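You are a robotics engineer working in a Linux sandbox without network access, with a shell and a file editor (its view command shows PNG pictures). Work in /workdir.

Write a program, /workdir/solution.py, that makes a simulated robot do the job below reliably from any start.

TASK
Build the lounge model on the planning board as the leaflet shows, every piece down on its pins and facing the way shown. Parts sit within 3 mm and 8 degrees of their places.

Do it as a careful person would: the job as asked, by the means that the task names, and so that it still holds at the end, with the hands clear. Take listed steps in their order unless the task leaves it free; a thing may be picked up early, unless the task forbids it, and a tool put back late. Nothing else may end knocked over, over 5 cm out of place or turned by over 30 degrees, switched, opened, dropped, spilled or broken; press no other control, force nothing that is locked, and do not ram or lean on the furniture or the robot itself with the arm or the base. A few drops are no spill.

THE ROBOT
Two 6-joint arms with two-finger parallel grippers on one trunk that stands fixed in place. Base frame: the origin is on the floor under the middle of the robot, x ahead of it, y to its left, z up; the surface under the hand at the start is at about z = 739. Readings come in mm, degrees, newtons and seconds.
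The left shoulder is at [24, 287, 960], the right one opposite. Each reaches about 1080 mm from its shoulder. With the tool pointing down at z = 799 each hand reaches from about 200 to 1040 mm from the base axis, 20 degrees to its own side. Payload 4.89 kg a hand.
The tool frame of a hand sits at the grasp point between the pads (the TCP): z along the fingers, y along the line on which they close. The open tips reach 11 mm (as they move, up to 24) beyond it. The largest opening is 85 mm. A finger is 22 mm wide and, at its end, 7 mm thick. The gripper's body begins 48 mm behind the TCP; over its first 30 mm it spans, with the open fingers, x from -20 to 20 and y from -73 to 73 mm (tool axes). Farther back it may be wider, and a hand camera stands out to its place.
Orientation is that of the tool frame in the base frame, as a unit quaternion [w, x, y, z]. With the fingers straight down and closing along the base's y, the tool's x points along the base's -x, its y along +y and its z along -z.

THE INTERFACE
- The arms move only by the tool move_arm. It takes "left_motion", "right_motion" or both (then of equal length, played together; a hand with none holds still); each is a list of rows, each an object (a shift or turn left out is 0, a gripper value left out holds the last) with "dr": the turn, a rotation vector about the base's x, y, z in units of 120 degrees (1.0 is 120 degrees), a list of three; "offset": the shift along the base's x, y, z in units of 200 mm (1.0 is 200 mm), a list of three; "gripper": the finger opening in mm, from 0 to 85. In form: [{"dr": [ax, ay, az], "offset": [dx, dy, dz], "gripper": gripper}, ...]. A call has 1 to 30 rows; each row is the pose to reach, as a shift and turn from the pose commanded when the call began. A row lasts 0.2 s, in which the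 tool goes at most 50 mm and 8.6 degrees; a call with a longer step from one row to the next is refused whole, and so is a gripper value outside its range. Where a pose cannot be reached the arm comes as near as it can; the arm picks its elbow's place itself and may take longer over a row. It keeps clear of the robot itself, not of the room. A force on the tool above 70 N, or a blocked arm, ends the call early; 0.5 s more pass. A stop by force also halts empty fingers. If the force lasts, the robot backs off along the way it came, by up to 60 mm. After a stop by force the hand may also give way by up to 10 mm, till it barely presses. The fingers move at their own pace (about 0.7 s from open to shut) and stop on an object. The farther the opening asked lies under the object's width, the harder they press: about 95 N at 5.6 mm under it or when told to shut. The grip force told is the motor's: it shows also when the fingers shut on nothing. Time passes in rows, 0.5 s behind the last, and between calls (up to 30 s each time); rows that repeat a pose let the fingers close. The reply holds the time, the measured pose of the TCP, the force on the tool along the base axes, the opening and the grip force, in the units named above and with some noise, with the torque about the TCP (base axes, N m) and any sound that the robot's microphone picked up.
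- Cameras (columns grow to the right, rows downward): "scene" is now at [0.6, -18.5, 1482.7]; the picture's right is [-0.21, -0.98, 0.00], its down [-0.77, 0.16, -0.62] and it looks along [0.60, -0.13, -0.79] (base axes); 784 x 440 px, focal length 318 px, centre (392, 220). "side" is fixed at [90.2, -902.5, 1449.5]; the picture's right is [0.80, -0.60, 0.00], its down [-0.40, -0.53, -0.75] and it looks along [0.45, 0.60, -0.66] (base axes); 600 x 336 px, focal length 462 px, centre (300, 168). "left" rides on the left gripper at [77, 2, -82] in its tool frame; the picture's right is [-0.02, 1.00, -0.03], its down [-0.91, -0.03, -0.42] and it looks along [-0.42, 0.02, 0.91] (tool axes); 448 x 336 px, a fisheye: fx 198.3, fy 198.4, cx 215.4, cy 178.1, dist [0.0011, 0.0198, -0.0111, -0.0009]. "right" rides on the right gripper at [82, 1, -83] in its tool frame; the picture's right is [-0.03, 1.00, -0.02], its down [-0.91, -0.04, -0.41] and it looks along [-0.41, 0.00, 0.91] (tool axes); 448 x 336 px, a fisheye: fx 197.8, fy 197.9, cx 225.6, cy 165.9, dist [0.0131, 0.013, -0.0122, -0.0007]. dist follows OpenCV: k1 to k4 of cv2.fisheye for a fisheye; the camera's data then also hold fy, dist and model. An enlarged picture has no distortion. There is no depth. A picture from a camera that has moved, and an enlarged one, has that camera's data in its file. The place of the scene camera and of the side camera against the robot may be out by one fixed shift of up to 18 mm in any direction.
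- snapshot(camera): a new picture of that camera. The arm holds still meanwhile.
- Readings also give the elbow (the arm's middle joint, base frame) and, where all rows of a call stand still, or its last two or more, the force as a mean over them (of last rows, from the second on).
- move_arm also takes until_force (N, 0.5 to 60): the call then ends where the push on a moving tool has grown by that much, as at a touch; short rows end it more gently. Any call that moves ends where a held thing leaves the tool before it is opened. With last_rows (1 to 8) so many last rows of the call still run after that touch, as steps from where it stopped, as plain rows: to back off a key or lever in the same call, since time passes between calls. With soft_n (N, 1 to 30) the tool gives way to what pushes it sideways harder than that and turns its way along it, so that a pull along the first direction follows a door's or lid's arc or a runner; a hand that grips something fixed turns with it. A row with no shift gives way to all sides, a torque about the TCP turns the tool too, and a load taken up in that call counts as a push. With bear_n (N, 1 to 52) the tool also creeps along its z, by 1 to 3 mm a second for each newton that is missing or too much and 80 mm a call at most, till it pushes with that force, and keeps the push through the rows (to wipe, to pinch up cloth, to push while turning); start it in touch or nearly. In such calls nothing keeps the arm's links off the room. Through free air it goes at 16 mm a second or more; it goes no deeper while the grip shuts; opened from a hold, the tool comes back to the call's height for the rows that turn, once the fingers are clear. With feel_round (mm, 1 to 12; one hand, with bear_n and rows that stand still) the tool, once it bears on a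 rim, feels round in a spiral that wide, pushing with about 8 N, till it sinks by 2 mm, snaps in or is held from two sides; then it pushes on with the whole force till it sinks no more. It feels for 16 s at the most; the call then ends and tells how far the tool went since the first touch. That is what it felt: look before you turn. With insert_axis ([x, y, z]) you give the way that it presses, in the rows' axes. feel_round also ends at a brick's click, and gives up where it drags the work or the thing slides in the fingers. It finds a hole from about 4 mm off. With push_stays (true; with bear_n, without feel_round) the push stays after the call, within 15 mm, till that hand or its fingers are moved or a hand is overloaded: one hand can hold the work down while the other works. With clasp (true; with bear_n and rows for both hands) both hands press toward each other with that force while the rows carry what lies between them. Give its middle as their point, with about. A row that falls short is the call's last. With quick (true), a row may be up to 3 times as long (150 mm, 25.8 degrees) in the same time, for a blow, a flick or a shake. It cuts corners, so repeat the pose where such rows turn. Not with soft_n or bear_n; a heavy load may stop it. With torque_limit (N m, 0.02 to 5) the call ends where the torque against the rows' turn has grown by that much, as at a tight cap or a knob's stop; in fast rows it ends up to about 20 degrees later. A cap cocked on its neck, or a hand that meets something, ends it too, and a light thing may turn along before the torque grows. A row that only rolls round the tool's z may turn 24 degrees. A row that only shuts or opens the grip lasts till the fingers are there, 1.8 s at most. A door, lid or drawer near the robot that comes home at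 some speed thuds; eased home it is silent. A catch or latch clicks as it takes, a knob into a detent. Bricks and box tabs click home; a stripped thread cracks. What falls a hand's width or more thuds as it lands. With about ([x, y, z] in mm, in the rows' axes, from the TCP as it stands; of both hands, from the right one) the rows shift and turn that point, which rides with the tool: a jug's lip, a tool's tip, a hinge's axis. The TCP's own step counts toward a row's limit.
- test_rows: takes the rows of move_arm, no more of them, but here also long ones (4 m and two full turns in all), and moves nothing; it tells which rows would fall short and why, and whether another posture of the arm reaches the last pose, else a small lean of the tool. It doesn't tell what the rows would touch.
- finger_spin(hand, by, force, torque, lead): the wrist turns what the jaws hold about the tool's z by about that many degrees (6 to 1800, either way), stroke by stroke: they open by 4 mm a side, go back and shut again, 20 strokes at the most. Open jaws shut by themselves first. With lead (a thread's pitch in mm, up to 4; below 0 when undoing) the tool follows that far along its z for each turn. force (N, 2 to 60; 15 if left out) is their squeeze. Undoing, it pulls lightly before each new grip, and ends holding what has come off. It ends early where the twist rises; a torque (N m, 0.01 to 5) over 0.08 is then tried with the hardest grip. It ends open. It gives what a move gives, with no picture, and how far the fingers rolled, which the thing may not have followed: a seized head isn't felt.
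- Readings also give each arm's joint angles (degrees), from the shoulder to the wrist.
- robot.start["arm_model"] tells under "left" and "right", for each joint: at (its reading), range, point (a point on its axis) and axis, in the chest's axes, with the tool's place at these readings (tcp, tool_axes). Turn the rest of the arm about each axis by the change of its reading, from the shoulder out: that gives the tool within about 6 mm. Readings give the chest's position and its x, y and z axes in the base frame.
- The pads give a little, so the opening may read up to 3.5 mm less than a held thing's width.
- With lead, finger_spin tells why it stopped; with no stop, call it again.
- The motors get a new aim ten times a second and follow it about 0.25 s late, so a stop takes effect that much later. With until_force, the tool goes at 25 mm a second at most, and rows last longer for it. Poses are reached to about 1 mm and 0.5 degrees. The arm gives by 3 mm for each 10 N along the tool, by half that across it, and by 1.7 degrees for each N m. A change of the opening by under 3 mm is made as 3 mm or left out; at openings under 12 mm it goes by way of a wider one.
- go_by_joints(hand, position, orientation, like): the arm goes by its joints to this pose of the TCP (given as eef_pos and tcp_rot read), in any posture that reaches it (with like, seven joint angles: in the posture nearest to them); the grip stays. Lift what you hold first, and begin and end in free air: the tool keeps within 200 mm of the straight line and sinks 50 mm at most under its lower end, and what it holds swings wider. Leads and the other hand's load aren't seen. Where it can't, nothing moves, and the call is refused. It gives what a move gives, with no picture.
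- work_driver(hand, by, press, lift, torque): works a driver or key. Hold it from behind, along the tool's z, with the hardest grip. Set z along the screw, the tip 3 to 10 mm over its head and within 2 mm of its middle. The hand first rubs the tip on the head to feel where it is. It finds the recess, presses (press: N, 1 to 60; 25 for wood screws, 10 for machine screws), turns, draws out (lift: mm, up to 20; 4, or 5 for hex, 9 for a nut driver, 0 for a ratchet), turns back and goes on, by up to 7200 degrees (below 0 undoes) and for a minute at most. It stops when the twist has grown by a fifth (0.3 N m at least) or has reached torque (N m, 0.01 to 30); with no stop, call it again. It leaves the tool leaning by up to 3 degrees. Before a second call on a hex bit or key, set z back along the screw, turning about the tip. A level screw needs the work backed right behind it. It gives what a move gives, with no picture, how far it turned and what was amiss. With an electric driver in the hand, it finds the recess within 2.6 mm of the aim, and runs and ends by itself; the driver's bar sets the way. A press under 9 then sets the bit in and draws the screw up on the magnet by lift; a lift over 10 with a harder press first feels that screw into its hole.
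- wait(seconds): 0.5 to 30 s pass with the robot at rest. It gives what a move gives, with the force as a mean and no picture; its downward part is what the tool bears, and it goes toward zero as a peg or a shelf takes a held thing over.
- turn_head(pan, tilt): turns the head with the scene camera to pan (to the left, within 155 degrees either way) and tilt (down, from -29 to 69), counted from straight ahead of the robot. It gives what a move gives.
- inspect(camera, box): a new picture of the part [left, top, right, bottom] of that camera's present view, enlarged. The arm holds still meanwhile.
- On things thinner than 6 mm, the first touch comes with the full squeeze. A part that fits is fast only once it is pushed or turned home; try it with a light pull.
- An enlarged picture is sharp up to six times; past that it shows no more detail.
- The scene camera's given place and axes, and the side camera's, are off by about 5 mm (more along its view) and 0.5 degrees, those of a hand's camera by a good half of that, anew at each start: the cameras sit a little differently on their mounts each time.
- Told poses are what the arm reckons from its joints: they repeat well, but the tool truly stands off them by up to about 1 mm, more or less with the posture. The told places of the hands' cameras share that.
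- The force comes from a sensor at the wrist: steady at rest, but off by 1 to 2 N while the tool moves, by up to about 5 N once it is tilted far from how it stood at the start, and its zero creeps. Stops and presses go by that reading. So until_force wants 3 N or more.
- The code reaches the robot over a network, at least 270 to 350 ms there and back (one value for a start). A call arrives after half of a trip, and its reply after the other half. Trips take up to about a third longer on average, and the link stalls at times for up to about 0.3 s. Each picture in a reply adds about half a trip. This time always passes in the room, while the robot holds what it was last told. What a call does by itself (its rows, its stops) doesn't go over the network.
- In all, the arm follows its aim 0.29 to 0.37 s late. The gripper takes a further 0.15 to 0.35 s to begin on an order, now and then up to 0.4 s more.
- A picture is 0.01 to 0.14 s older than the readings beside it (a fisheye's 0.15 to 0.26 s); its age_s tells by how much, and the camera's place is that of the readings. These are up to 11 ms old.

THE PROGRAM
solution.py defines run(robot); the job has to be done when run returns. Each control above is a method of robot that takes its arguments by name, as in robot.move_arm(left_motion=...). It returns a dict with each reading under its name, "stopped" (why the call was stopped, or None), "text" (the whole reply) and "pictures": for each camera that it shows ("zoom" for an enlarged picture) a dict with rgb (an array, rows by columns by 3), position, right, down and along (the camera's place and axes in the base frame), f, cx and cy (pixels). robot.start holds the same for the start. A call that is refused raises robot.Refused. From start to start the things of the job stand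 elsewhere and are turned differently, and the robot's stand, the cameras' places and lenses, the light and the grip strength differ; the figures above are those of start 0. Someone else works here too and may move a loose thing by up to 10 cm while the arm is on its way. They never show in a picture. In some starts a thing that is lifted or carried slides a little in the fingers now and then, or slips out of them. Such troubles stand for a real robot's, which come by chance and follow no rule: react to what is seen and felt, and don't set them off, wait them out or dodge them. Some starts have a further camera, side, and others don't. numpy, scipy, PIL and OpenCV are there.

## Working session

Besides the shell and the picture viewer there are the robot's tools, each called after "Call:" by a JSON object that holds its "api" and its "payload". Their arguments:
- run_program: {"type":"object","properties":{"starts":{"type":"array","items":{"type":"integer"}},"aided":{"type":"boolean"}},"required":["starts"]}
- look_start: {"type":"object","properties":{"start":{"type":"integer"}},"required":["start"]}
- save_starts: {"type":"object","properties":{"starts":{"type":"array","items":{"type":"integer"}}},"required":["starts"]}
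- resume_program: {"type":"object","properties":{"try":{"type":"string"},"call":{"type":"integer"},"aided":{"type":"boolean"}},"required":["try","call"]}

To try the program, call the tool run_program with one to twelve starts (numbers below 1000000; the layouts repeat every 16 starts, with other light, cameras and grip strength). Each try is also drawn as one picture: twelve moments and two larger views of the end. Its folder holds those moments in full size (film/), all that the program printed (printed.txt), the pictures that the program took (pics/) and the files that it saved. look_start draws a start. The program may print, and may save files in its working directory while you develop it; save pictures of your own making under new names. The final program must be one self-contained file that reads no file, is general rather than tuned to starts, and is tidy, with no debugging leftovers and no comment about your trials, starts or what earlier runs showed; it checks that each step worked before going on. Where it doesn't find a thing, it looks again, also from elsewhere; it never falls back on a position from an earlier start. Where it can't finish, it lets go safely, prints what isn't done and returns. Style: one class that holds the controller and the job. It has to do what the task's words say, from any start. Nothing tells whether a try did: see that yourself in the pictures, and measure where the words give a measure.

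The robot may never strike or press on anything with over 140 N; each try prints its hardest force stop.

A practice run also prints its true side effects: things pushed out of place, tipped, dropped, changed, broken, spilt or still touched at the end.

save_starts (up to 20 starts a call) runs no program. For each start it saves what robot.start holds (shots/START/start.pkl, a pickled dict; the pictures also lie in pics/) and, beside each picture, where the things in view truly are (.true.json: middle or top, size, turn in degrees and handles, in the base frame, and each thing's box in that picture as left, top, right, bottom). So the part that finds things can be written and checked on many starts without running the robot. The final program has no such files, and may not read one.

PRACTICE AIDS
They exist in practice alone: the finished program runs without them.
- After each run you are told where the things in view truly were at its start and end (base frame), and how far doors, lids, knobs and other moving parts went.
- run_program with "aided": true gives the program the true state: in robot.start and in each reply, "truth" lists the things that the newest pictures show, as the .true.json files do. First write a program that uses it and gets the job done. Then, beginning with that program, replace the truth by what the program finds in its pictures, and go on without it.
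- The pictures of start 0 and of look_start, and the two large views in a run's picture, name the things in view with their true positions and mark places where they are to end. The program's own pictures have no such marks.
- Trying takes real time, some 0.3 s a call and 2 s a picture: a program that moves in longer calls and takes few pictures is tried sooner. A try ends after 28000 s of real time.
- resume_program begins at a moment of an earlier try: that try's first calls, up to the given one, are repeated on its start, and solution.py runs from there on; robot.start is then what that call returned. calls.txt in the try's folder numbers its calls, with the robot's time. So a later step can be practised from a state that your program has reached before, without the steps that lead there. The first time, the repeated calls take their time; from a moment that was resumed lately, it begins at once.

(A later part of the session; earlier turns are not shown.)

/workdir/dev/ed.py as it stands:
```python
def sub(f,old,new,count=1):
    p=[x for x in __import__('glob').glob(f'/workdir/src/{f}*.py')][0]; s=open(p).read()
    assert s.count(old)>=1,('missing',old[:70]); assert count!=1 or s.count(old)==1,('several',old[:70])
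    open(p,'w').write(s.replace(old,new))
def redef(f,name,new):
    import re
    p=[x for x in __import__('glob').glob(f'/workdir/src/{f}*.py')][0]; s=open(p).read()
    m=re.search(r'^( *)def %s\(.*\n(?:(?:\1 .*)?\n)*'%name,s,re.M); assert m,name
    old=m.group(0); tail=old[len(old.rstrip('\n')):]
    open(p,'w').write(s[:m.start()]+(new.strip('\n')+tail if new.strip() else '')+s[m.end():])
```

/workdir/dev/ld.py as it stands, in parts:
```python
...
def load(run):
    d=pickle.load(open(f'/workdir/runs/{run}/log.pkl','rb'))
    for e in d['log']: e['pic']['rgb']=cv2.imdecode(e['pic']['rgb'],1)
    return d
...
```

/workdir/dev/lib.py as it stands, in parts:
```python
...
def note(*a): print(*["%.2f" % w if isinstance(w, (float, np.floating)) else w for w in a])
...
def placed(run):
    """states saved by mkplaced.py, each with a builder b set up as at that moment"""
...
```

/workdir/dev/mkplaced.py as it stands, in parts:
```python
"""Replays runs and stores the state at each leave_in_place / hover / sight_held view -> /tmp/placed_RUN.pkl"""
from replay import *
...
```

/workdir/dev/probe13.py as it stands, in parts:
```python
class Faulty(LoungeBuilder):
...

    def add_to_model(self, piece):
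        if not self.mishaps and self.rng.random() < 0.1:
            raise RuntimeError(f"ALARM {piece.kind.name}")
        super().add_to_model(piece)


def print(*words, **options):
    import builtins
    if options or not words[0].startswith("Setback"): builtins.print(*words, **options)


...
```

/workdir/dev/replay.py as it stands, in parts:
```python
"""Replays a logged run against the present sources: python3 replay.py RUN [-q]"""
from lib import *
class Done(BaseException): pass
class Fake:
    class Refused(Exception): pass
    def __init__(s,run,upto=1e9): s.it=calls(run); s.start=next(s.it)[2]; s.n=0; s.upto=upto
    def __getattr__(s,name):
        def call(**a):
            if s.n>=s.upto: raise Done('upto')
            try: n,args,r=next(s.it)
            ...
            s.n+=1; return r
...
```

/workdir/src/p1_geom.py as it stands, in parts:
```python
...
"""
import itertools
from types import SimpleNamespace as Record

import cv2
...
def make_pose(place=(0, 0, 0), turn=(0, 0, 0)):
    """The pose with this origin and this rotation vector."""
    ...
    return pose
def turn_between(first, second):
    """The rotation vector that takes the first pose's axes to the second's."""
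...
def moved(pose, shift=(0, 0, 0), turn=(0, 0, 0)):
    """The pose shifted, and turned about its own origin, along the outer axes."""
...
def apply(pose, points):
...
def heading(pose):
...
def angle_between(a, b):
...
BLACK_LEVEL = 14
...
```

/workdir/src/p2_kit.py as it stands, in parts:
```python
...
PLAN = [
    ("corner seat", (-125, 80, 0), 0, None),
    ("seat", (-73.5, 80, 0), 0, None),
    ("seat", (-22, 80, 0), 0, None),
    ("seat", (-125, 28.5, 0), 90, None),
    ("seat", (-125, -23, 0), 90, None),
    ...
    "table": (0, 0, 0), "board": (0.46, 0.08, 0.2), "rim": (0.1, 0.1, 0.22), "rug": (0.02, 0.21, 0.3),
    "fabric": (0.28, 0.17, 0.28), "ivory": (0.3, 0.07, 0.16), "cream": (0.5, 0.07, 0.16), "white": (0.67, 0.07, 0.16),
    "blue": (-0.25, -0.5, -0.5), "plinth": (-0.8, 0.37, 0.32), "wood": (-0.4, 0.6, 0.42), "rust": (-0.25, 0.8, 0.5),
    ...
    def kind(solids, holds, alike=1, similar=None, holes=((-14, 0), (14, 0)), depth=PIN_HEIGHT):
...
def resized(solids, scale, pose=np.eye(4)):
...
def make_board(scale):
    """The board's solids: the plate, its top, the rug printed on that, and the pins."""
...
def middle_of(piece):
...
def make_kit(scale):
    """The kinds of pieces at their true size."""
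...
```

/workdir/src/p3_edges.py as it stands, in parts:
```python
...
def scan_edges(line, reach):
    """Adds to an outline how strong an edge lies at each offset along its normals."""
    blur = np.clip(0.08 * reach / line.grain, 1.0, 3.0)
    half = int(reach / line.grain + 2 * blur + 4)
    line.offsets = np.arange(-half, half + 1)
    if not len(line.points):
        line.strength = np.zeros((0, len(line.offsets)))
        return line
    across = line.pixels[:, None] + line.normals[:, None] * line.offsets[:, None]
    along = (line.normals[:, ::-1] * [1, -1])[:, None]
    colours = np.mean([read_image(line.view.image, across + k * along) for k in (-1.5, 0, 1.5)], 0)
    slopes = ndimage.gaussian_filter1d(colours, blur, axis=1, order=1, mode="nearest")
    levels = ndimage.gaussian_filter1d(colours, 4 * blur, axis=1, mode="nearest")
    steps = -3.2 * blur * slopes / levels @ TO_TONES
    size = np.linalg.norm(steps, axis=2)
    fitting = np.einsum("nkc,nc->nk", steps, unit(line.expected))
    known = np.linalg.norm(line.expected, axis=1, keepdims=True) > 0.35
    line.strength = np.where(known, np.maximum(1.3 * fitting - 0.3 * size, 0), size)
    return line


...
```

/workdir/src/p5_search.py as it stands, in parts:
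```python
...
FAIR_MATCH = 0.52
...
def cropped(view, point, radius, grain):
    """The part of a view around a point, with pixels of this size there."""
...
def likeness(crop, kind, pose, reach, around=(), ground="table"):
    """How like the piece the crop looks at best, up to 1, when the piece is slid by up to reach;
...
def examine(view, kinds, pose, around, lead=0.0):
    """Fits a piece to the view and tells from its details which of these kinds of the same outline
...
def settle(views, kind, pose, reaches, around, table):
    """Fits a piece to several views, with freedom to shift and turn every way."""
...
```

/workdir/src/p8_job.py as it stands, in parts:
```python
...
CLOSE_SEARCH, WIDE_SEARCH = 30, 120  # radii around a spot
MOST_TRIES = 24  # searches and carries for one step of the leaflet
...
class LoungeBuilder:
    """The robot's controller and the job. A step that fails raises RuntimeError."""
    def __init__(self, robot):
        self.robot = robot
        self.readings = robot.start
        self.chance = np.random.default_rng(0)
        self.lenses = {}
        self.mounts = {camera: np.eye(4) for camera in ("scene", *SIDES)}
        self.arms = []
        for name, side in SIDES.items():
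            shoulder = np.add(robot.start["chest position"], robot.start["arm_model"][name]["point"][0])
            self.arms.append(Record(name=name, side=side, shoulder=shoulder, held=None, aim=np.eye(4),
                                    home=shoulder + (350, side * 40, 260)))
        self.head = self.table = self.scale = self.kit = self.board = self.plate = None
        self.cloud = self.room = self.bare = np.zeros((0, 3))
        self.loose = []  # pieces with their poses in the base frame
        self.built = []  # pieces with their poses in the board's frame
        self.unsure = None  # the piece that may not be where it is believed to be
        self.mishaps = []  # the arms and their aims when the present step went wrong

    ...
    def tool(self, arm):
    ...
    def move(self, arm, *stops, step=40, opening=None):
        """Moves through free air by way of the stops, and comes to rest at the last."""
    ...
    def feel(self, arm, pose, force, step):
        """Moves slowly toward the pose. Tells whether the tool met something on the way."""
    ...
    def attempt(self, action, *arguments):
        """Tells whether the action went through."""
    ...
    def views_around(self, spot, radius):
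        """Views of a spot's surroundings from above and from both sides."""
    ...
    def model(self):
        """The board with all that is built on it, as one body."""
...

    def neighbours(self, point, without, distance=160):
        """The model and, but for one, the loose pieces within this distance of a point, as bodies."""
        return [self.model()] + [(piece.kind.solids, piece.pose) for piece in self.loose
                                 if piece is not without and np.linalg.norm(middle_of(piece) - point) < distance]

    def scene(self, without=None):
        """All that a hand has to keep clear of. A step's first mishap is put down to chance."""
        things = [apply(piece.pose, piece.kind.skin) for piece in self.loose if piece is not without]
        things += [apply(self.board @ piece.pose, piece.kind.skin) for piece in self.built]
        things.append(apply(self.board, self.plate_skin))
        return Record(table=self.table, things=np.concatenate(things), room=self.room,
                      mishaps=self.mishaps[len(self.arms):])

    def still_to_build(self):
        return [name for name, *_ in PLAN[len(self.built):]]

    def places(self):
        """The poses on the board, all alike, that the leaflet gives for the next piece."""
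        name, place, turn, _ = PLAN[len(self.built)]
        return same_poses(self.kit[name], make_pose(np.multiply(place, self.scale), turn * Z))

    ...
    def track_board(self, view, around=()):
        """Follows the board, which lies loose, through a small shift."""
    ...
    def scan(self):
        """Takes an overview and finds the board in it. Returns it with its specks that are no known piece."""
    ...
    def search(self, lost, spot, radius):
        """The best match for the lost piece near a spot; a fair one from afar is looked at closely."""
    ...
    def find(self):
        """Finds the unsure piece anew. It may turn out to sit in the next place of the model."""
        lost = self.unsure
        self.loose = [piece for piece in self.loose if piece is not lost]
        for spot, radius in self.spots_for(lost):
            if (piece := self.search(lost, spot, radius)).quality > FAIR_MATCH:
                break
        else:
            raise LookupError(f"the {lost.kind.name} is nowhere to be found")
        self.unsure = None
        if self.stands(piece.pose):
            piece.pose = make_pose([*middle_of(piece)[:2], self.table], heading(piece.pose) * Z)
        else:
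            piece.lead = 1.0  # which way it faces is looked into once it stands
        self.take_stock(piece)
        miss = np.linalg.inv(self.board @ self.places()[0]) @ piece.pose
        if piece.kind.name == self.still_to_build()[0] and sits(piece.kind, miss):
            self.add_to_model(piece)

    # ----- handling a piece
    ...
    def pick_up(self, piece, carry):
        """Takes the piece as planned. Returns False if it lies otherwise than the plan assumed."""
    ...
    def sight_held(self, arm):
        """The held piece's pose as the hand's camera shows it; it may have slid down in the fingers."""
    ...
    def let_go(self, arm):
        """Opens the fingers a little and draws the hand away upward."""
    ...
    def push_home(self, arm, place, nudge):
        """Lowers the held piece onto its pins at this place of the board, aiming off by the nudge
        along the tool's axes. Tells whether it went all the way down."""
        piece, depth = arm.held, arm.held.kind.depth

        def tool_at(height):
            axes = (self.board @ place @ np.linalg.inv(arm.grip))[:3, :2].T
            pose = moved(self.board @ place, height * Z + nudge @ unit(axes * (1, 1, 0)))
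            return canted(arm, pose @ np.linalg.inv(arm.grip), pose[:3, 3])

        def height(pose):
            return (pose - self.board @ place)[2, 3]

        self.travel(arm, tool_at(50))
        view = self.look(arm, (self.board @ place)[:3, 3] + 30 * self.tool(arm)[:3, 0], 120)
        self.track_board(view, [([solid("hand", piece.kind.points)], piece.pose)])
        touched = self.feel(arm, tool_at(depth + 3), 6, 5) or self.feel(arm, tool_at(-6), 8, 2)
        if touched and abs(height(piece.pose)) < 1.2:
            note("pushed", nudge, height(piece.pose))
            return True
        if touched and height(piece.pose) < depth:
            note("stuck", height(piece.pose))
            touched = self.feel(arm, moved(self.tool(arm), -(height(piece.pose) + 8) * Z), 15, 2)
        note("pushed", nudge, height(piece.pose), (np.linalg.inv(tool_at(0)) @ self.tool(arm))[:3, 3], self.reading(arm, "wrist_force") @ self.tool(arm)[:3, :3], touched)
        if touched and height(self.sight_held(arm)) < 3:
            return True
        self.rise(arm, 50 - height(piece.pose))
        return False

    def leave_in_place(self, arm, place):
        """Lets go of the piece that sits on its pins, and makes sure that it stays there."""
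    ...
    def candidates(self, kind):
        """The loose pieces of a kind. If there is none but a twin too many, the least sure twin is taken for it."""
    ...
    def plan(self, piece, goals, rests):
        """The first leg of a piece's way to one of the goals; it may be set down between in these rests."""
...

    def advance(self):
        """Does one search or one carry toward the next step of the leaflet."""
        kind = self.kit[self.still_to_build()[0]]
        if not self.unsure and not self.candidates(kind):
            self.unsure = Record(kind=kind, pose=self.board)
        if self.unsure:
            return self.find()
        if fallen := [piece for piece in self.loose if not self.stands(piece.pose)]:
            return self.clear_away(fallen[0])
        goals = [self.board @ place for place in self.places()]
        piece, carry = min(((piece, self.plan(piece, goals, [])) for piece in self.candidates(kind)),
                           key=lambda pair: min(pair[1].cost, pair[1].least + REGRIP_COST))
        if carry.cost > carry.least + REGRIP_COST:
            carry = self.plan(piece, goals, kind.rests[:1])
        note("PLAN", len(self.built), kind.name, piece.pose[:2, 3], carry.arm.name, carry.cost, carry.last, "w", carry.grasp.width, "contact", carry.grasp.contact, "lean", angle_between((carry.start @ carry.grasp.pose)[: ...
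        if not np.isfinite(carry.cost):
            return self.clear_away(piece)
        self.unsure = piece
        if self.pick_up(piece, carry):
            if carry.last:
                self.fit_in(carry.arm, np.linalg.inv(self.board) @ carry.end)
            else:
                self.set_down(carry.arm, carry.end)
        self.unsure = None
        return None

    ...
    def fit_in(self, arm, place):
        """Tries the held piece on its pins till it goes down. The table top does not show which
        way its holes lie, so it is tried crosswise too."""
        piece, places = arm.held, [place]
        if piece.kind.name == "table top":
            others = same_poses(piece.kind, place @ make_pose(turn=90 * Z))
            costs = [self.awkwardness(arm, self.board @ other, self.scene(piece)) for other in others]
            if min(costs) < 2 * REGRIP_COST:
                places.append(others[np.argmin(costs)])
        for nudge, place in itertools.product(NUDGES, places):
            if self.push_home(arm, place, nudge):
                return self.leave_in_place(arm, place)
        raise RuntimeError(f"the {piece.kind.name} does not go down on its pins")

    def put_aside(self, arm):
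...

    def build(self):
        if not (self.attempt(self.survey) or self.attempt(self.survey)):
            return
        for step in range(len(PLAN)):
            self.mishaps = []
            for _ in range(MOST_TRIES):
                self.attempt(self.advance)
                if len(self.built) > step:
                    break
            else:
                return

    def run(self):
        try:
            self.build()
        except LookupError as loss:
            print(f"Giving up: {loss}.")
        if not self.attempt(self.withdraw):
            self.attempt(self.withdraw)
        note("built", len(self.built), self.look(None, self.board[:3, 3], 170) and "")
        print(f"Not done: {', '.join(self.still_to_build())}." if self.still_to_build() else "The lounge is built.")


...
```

View /workdir/pics/a.png

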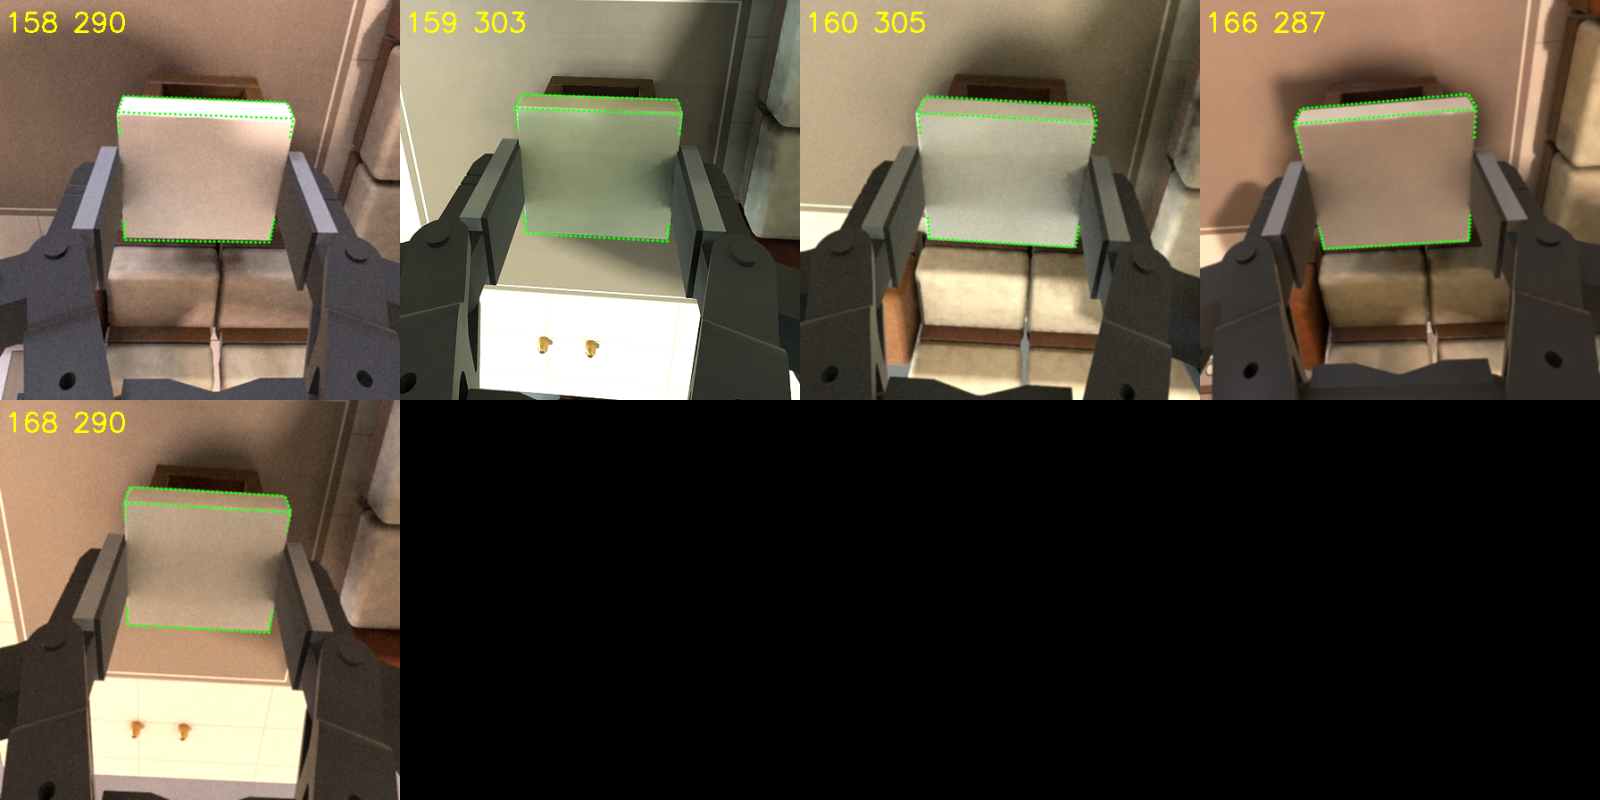

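```bash
cd /workdir/dev; export OMP_NUM_THREADS=1 OPENBLAS_NUM_THREADS=1; cat t17.py mklooks.py; ls /tmp/looks_* /tmp/placed_*; cat ed.py
```

```text
"""close-look benchmark"""
from lib import *
rng=np.random.default_rng(0); R={}
for f in sorted(glob.glob('/tmp/looks_*.pkl')):
    scale,board,L=pickle.load(open(f,'rb')); kit=make_kit(scale); around=[(make_board(scale),board)]
    for i,name,v,true,sure in L:
        v.image=np.float32(v.image)+BLACK_LEVEL; kind=kit[name]
        p0=moved(true,np.r_[rng.normal(0,1.5,2),0],rng.normal(0,2)*Z); m=apply(p0,kind.middle)
        s,p1=likeness(cropped(v,m,1.8*kind.radius+20,1.2),kind,p0,10,around)
        e=examine(v,[kind],p1,around,lead=1) if examine.__code__.co_argcount==5 else examine(v,[kind],p1,(4,2,1),around,lead=1)
        if e.quality>0.3: R.setdefault(name,[]).append((np.linalg.norm((e.pose-true)[:2,3]),abs(turn_between(true,e.pose)[2])*(kind.alike>0),e.quality,int(f[-7:-4]),i))
for k,A in R.items():
    A=np.array(A); w=A[A[:,0].argmax()]
    print('%-16s n%3d err 50/90/max %.2f %.2f %.2f  yaw90/max %.1f %.1f  q min/50 %.2f %.2f  worst %d@%d'%(k,len(A),*np.percentile(A[:,0],[50,90,100]),*np.percentile(A[:,1],[90,100]),A[:,2].min(),np.median(A[:,2]),w[3],w[4]))
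"""mklooks.py RUN..: caches the close looks with their truth in /tmp/looks_RUN.pkl"""
from replay import *
import lib,re
lib.note=lambda *a: None
for run in sys.argv[1:]:
    b=LoungeBuilder(Fake(run)); b.survey(); L=[]
    want={int(m[1]):m[2] for l in open(f'/workdir/runs/{run}/notes.txt') if (m:=re.match(r'(\d+) look (.*?) \[',l))}
    for i,(n,a,r) in enumerate(calls(run)):
        if 'left_eef_pos' in r: b.readings=r
        if i in want:
            b.robot=Record(inspect=lambda **k: r); v=b.picture(a['camera'],None); v.image=np.uint8(v.image-BLACK_LEVEL)
            aim=on_level(v,v.size/2,b.table+14)
            T=[true_pose(t) for t in r.get('truth') or [] if t['name']=='model '+want[i] and abs(t['foot_top_z'][0]-b.table)<3 and abs(np.ptp(t['foot_top_z'])-b.kit[want[i]].box[2,1])<2]
            true=bool(T)
            T=T or [p.pose for p in b.loose if p.kind.name==want[i] and want[i] in('pouffe','sideboard','armchair','lamp shade')]
            T=[p for p in T if np.linalg.norm(p[:2,3]-aim[:2])<22]
            if T: p=T[0].copy(); p[2,3]=b.table; L.append((i,want[i],v,p,true))
    pickle.dump((b.scale,b.board,L),open(f'/tmp/looks_{run}.pkl','wb')); print(run,len(L),flush=True)
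/tmp/looks_013_start146.pkl
/tmp/looks_013_start148.pkl
/tmp/looks_013_start149.pkl
/tmp/looks_014_start150.pkl
/tmp/looks_014_start151.pkl
/tmp/looks_014_start152.pkl
/tmp/looks_014_start153.pkl
/tmp/looks_014_start154.pkl
/tmp/looks_014_start155.pkl
/tmp/looks_014_start156.pkl
/tmp/looks_014_start157.pkl
/tmp/placed_016_start158.pkl
/tmp/placed_016_start159.pkl
/tmp/placed_016_start160.pkl
/tmp/placed_016_start163.pkl
/tmp/placed_016_start164.pkl
/tmp/placed_016_start165.pkl
/tmp/placed_016_start166.pkl
/tmp/placed_016_start167.pkl
/tmp/placed_016_start168.pkl
/tmp/placed_016_start169.pkl
def sub(f,old,new,count=1):
    p=[x for x in __import__('glob').glob(f'/workdir/src/{f}*.py')][0]; s=open(p).read()
    assert s.count(old)>=1,('missing',old[:70]); assert count!=1 or s.count(old)==1,('several',old[:70])
    open(p,'w').write(s.replace(old,new))
def redef(f,name,new):
    import re
    p=[x for x in __import__('glob').glob(f'/workdir/src/{f}*.py')][0]; s=open(p).read()
    m=re.search(r'^( *)def %s\(.*\n(?:(?:\1 .*)?\n)*'%name,s,re.M); assert m,name
    old=m.group(0); tail=old[len(old.rstrip('\n')):]
    open(p,'w').write(s[:m.start()]+(new.strip('\n')+tail if new.strip() else '')+s[m.end():])
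```

```bash
cd /workdir/dev; export OMP_NUM_THREADS=1 OPENBLAS_NUM_THREADS=1; tail -n 5 /tmp/mk1.log; ps aux | grep mkplaced | head -3; tail -n 4 ../runs/016_start16[12]/printed.txt; cat > t18.py <<'E'
"""table top / shade: close looks and held sights for several tone thresholds"""
import lib
from lib import *
src=open('/workdir/src/p3_edges.py').read()
for thr in (0.35,0.4):
    exec(src.replace('keepdims=True) > 0.35','keepdims=True) > %s'%thr),vars(lib))
    rng=np.random.default_rng(0); R={}
    for f in sorted(glob.glob('/tmp/looks_*.pkl')):
        scale,board,L=pickle.load(open(f,'rb')); kit=make_kit(scale); around=[(make_board(scale),board)]
        for i,name,v,true,sure in L:
            if name not in('table top',): continue
            v.image=np.float32(v.image)+BLACK_LEVEL; kind=kit[name]
            for rep in range(3):
                p0=moved(true,np.r_[rng.normal(0,1.5,2),0],rng.normal(0,2)*Z); m=apply(p0,kind.middle)
                s,p1=likeness(cropped(v,m,1.8*kind.radius+20,1.2),kind,p0,10,around)
                e=examine(v,[kind],p1,around,lead=1)
                if e.quality>0.3: R.setdefault(name,[]).append((np.linalg.norm((e.pose-true)[:2,3]),abs(turn_between(true,e.pose)[2])*(kind.alike>0),e.quality,int(f[-7:-4]),i))
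    for k,A in R.items():
        A=np.array(A); w=A[A[:,0].argmax()]
        print(thr,'%-16s n%3d err 50/90/max %.2f %.2f %.2f  yaw90/max %.1f %.1f  q min/50 %.2f %.2f  worst %d@%d'%(k,len(A),*np.percentile(A[:,0],[50,90,100]),*np.percentile(A[:,1],[90,100]),A[:,2].min(),np.median(A[:,2]),w[3],w[4]))
    for run in (158,159,160,166,168):
      for d in placed(f'016_start{run}'):
        if d.who=='sight_held' and d.name=='table top':
            piece=Record(kind=d.kit[d.name],pose=d.pose)
            me=Record(tool=lambda a:d.tool,look=lambda *a:d.view,neighbours=lambda *a:[d.model()])
            LoungeBuilder.sight_held(me,Record(held=piece))
E
python3 t18.py
```

```text
The lounge is built.
016_start159 41 385
Setback: the table top slipped out of the fingers.
The lounge is built.
016_start160 44 393
agent     6860  0.0  0.0   4320  2604 ?        S    10:42   0:00 grep mkplaced
==> ../runs/016_start161/printed.txt <==
Setback: the table frame is not where it was.
The lounge is built.
real 999 cpu 150 calls 399

==> ../runs/016_start162/printed.txt <==
Setback: the table top slipped out of the fingers.
Setback: the table top is not where it was.
The lounge is built.
real 1278 cpu 241 calls 474
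0.35 table top        n147 err 50/90/max 0.48 1.06 1.41  yaw90/max 0.5 0.6  q min/50 0.54 0.75  worst 154@502
held [ -0.85  -0.62   7.63] -14.09 0.53
held [  0.44   0.23  -0.07] 0.59 0.77
held [  0.40  -0.57  -1.11] 0.65 0.75
held [ -0.81   0.16   6.46] -15.33 0.56
held [  0.68   0.08  -0.56] 0.80 0.67
0.4 table top        n147 err 50/90/max 0.49 1.06 1.43  yaw90/max 0.5 0.6  q min/50 0.54 0.77  worst 148@463
held [  0.49  -0.13  -0.99] 2.99 1.00
held [  0.34   0.32   0.44] -0.33 0.86
held [  0.08  -0.56  -0.61] 0.21 0.79
held [ -0.55  -0.15  -0.40] 0.44 0.99
held [  0.67   0.07  -0.43] 0.49 0.74
```

```bash
cd /workdir/dev; export OMP_NUM_THREADS=1 OPENBLAS_NUM_THREADS=1; pkill -f mkplaced; grep -v "route\|track" ../runs/016_start162/notes.txt | awk '$1>=275 && $1<=400' | cut -c1-170; cat q2.py
```

```text
277 stuck 5.35
278 pushed [0. 0.] 0.15 [-0.43  0.22 -0.15] [-1.09  0.41  0.09] True
279 held [-0.08 -0.47  0.47] -0.10 0.96
282 placed table frame [ 0.04 -0.2 ] 0.78
282 PLAN 13 table top [489.87 515.19] left 2.57 True w 50.32 contact 154 lean 0.00
285 look table top [-1.1  -0.71] 0.01 0.91 0.00 0.00
287 look table top [-0.27 -0.18] 0.09 0.85 0.00 0.00
289 grip 49.90 50.32 51.1 [ 0.28 -0.    0.02]
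291 TROUBLE the table top slipped out of the fingers
304 search table top [648.81 148.5  826.09] 30 [638.38 123.38  70.19] tilt 85.01 q 0.31
310 search table top [648.81 148.5  750.67] 120 [606.06 287.86   4.46] tilt 1.54 q 0.82
316 search table top [606.06 287.86 735.13] 30 [605.94 287.54   4.44] tilt 179.49 q 0.82
316 found table top [605.92 287.58 739.94] 168.87 0.82 1.00
316 CLEAR table top [605.94 287.54 735.11] tilt 179.49 90.00 left 25.14 contact 49 lean 44.64 45.00
318 look table top [ 0.44 -0.13] -0.08 0.95 1.00 1.13
320 look table top [-0.14  0.34] 0.09 0.93 1.13 1.25
322 grip 49.90 50.32 52.1 [ 0.66 -0.29  0.26]
341 search table top [480.     0.   755.83] 30 [479.87  -0.11  25.2 ] tilt 90.06 q 0.64
341 found table top [484.04  -2.53 755.88] 5.86 0.64 1.00
341 CLEAR table top [479.87  -0.11 755.87] tilt 90.06 0.00 left 9.79 contact 56 lean 45.06 45.00
343 look table top [ 1.05 -0.13] 0.22 0.54 1.00 1.00
345 look table top [-0.24 -0.18] -0.09 0.34 1.00 1.00
345 TROUBLE the table top is not where it was
359 search table top [480.91  -0.25 755.87] 30 [479.76  -0.35  25.3 ] tilt 89.90 q 0.60
359 found table top [475.59   2.06 755.96] -61.06 0.60 1.00
359 CLEAR table top [479.76  -0.35 755.97] tilt 89.90 0.00 right 9.81 contact 56 lean 44.90 45.00
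361 look table top [-0.13 -0.09] 0.04 0.64 1.00 1.00
363 look table top [0.01 0.13] 0.00 0.66 1.00 1.00
365 grip 49.90 50.32 52.9 [-0.39  0.05  0.37]
385 search table top [ 405.   -150.    735.49] 30 [ 404.92 -150.31    5.06] tilt 0.27 q 0.84
385 found table top [ 404.92 -150.31  730.67] 0.02 0.84 0.00
385 PLAN 13 table top [ 404.92 -150.31] left 2.55 True w 50.32 contact 154 lean 0.00
388 look table top [0.13 0.13] 0.01 0.84 0.00 0.00
390 look table top [0.24 0.03] -0.08 0.86 0.00 0.00
392 grip 49.90 50.32 51.7 [0.35 0.38 0.62]
397 pushed [0. 0.] -0.31
400 placed table top [ 0.71 -0.48] 0.80
400 PLAN 14 pouffe [661.17 591.79] left 1.97 True w 32.13 contact 132 lean 0.00
"""q2.py RUN:CALL ...: the three search pictures ending at these calls"""
from lib import *
S=[]
for a in sys.argv[1:]:
    run,c=a.split(':'); L=[]
    for i,(n,args,r) in enumerate(calls(run.replace('_','_start'))):
        if i>int(c): break
        if n=='inspect': L.append(r['pictures']['zoom']['rgb'])
    for im in L[-3:]:
        im=im.copy(); cv2.putText(im,a,(5,35),0,1.2,(255,255,0),2); S.append(im)
sheet(S,6,280,gain=1.1)
```

```bash
cd /workdir/dev; export OMP_NUM_THREADS=1 OPENBLAS_NUM_THREADS=1; python3 q2.py 016_162:316 016_162:385
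```

```text
(no output)
```

View /workdir/pics/a.png

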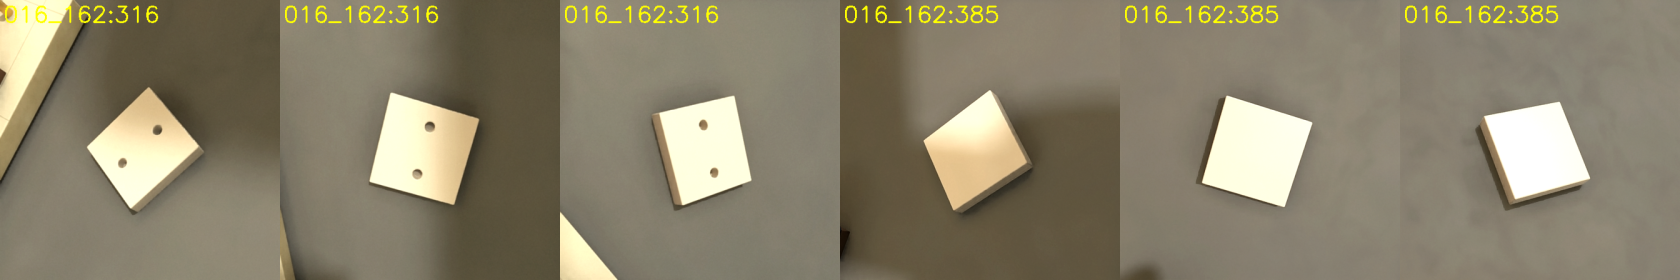

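```bash
cd /workdir/dev; export OMP_NUM_THREADS=1 OPENBLAS_NUM_THREADS=1; cp -r ../src ../bak/src_016; python3 - <<'E'
from ed import *
sub('p2','"white": (0.67, 0.07, 0.16)','"white": (0.64, 0.07, 0.16)')
redef('p2','sits','''
def sits(piece, place):
    """Whether a piece that is seen in its pose is down on its pins at this place."""
    miss = np.linalg.inv(place) @ piece.pose
    alike = piece.kind.similar if piece.kind.name == "table top" else piece.kind.alike
    return (np.linalg.norm(miss[:3, 3]) < 3 and angle_between(miss[:3, 2], Z) < 8
            and np.cos(np.radians(alike * heading(miss))) >= np.cos(np.radians(alike * 8)))
''')
sub('p1','import itertools\n','import itertools\nfrom collections import Counter\n')
sub('p8','''        self.loose = []  # pieces with their poses in the base frame
        self.built = []  # pieces with their poses in the board's frame
        self.unsure = None  # the piece that may not be where it is believed to be
''','''        self.steps = list(range(len(PLAN)))  # those of the leaflet that are still to do
        self.loose = []  # pieces with their poses in the base frame
        self.built = []  # pieces with their places in the board's frame
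        self.unsure = None  # the piece that may not be where it is believed to be
        self.in_doubt = False  # whether what is built has to be looked over
''')
redef('p8','model','''
    def model(self, without=None):
        """The board with all that is built on it, as one body."""
        return self.plate + [part for piece in self.built if piece is not without for part in piece.solids], self.board
''')
redef('p8','neighbours','''
    def neighbours(self, point, without, distance=160):
        """The model and the loose pieces within this distance of a point, but for one piece, as bodies."""
        near = [piece for piece in self.loose if np.linalg.norm(middle_of(piece) - point) < distance]
        return [self.model(without)] + [(piece.kind.solids, piece.pose) for piece in near if piece is not without]
''')
sub('p8','apply(self.board @ piece.pose, piece.kind.skin) for piece in self.built','apply(self.board @ piece.place, piece.kind.skin) for piece in self.built')
sub('p8','return [name for name, *_ in PLAN[len(self.built):]]','return [PLAN[step][0] for step in self.steps]')
sub('p8','name, place, turn, _ = PLAN[len(self.built)]','name, place, turn, _ = PLAN[self.steps[0]]')
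sub('p8','''        miss = np.linalg.inv(self.board @ self.places()[0]) @ piece.pose
        if piece.kind.name == self.still_to_build()[0] and sits(piece.kind, miss):
            self.add_to_model(piece)
''','''        if piece.kind.name == self.still_to_build()[0] and sits(piece, self.board @ self.places()[0]):
            self.add_to_model(piece)

    def still_sits(self, piece, views):
        """Whether these views, or else closer ones, show a built piece in its place."""
        def in_place(seen):
            note("audit", piece.step, piece.kind.name, (seen.pose - piece.pose)[:3, 3], turn_between(piece.pose, seen.pose), seen.quality)
            return seen.quality > FAIR_MATCH and sits(seen, piece.pose)

        piece.pose = self.board @ piece.place
        around = self.neighbours(middle_of(piece), piece)
        return (in_place(settle(views, piece.kind, piece.pose, (4, 2), around, self.table))
                or in_place(self.search(piece, middle_of(piece), CLOSE_SEARCH)))

    def look_over(self):
        """Makes sure that all that is built is still in place. A piece that carries another one is, if that is."""
        self.scan()
        views = self.views_around(self.board[:3, 3], 200)
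        self.track_board(views[1])
        bases = [PLAN[piece.step][3] for piece in self.built]
        for piece in self.built:
            if piece.step not in bases and not self.still_sits(piece, views):
                self.built = [other for other in self.built if other is not piece]
                self.steps, self.unsure = sorted([*self.steps, piece.step]), piece
                raise RuntimeError(f"the {piece.kind.name} is no longer in its place")
        self.in_doubt = False
''')
redef('p8','add_to_model','''
    def add_to_model(self, piece):
        piece.place = self.places()[0]
        piece.solids, piece.step = resized(piece.kind.solids, 1, piece.place), self.steps.pop(0)
        self.loose = [other for other in self.loose if other is not piece]
        self.built.append(piece)
        self.in_doubt |= not self.steps
        self.mishaps = []
''')
sub('p8','''        if touched and height(self.sight_held(arm)) < 3:
            return True
''','''        if touched and height(seen := self.sight_held(arm)) < 3 and angle_between(seen[:3, 2], Z) < 10:
            return True
''')
sub('p8','''    def advance(self):
        """Does one search or one carry toward the next step of the leaflet."""
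        kind = self.kit[self.still_to_build()[0]]
        if not self.unsure and not self.candidates(kind):
            self.unsure = Record(kind=kind, pose=self.board)
        if self.unsure:
            return self.find()
''','''    def advance(self):
        """Does one carry toward the next step of the leaflet, or searches for the piece that it needs."""
        kind = self.kit[self.still_to_build()[0]]
        if not self.candidates(kind):
            self.unsure = Record(kind=kind, pose=self.board)
            return self.find()
''')
sub('p8','note("PLAN", len(self.built),','note("PLAN", self.steps[0],')
sub('p8','''                return self.leave_in_place(arm, place)
        raise''','''                return self.leave_in_place(arm, place)
        self.in_doubt = True
        raise''')
redef('p8','build','''
    def build(self):
        if not (self.attempt(self.survey) or self.attempt(self.survey)):
            return
        tries = Counter()
        while (self.steps or self.in_doubt) and tries[len(self.steps)] < MOST_TRIES:
            tries[len(self.steps)] += 1
            self.attempt(self.find if self.unsure else self.look_over if self.in_doubt else self.advance)
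''')
E
cat probe13.py; cat build.py
```

```text
class Faulty(LoungeBuilder):
    """lets go on purpose now and then"""
    rate = 0.4
    fuse = None

    def take_hold(self, arm, piece, grasp):
        super().take_hold(arm, piece, grasp)
        self.rng = getattr(self, "rng", None) or np.random.default_rng(int(self.board[0, 3] * 100))
        self.fuse = int(self.rng.integers(5, 20)) if self.rng.random() < self.rate and not self.mishaps else None

    def follow(self, arm, poses, opening=None, **options):
        if arm.held and self.fuse is not None:
            if options:
                self.fuse = None
            elif self.fuse < len(poses):
                n, self.fuse, piece = self.fuse, None, arm.held
                if n: super().follow(arm, poses[:n])
                arm.held = None
                super().follow(arm, (poses[n:] + poses[-1:] * 3)[:3], arm.width + 25)
                piece.pose = self.tool(arm) @ arm.grip
                raise RuntimeError(f"DROPPED {piece.kind.name}")
            else:
                self.fuse -= len(poses)
        return super().follow(arm, poses, opening, **options)

    def spots_for(self, lost):
        return itertools.islice(super().spots_for(lost), 9)

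    def add_to_model(self, piece):
        if not self.mishaps and self.rng.random() < 0.1:
            raise RuntimeError(f"ALARM {piece.kind.name}")
        super().add_to_model(piece)


def print(*words, **options):
    import builtins
    if options or not words[0].startswith("Setback"): builtins.print(*words, **options)


def run(robot):
    Faulty(robot).run()
import glob,sys,re
text=''.join(open(f).read() for f in sorted(glob.glob('/workdir/src/p*.py')))
if 'final' in sys.argv:
    text=''.join(l for l in text.splitlines(True) if not l.lstrip().startswith('note('))
else:
    for f in sys.argv[1:]: text+='\n\n'+open(f).read()
    text+=open('/workdir/dev/devtail.py').read()
compile(text,'solution.py','exec')
open('/workdir/solution.py','w').write(text.rstrip()+'\n'); print(len(text.splitlines()),'lines')
```

```bash
cd /workdir/dev; export OMP_NUM_THREADS=1 OPENBLAS_NUM_THREADS=1; python3 - <<'E'
from ed import *
sub('p8','''        print(f"Not done: {', '.join(self.still_to_build())}." if self.still_to_build() else "The lounge is built.")
''','''        left = self.still_to_build() + ["a last look at the model"] * self.in_doubt
        print(f"Not done: {', '.join(left)}." if left else "The lounge is built.")
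''')
E
cat > probe17.py <<'E'
class Meddling(LoungeBuilder):
    """takes built pieces off their pins without telling the program"""
    rng = None

    def advance(self):
        if self.rng is None:
            self.rng = np.random.default_rng(int(self.board[0, 3] * 100))
            self.when = [int(self.rng.integers(3, 12)), int(self.rng.integers(12, 19)), 19]
        super().advance()
        if self.when and len(self.built) >= self.when[0] and not self.unsure:
            self.when.pop(0)
            self.meddle()

    def meddle(self):
        bases = [PLAN[piece.step][3] for piece in self.built]
        tops = [piece for piece in self.built if piece.step not in bases and not getattr(piece, "meddled", 0)]
        piece = tops[self.rng.integers(len(tops))]
        saved, self.built = self.built, [other for other in self.built if other is not piece]
        ghost = Record(kind=piece.kind, pose=self.board @ piece.place, lead=5.0)
        try:
            carry = self.plan(ghost, [ghost.pose], [])
            if np.isfinite(carry.cost) and self.pick_up(ghost, carry):
                piece.meddled, arm = 1, carry.arm
                far = self.rng.choice([2.7, 3.5, 12, 25, 50, 90])
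                shift = apply(make_pose(turn=self.rng.uniform(0, 360) * Z), far * X)
                self.move(arm, moved(self.tool(arm), shift + 30 * Z))
                self.feel(arm, moved(self.tool(arm), -86 * Z), 4, 4)
                note("MEDDLED", piece.step, piece.kind.name, shift)
                print("MEDDLED", piece.step, piece.kind.name, far)
                self.let_go(arm)
        except RuntimeError as trouble:
            note("meddling failed", piece.step, trouble)
        finally:
            self.built = saved


def run(robot):
    Meddling(robot).run()
E
python3 build.py probe17.py; timeout 500 python3 replay.py 016_start163 | tail -n 4
```

```text
1879 lines
track board [ -0.29  -0.03] -0.11 0.94 643
placed lamp shade [  1.01   0.42] 0.85
route 1 -3.00
end of log
```

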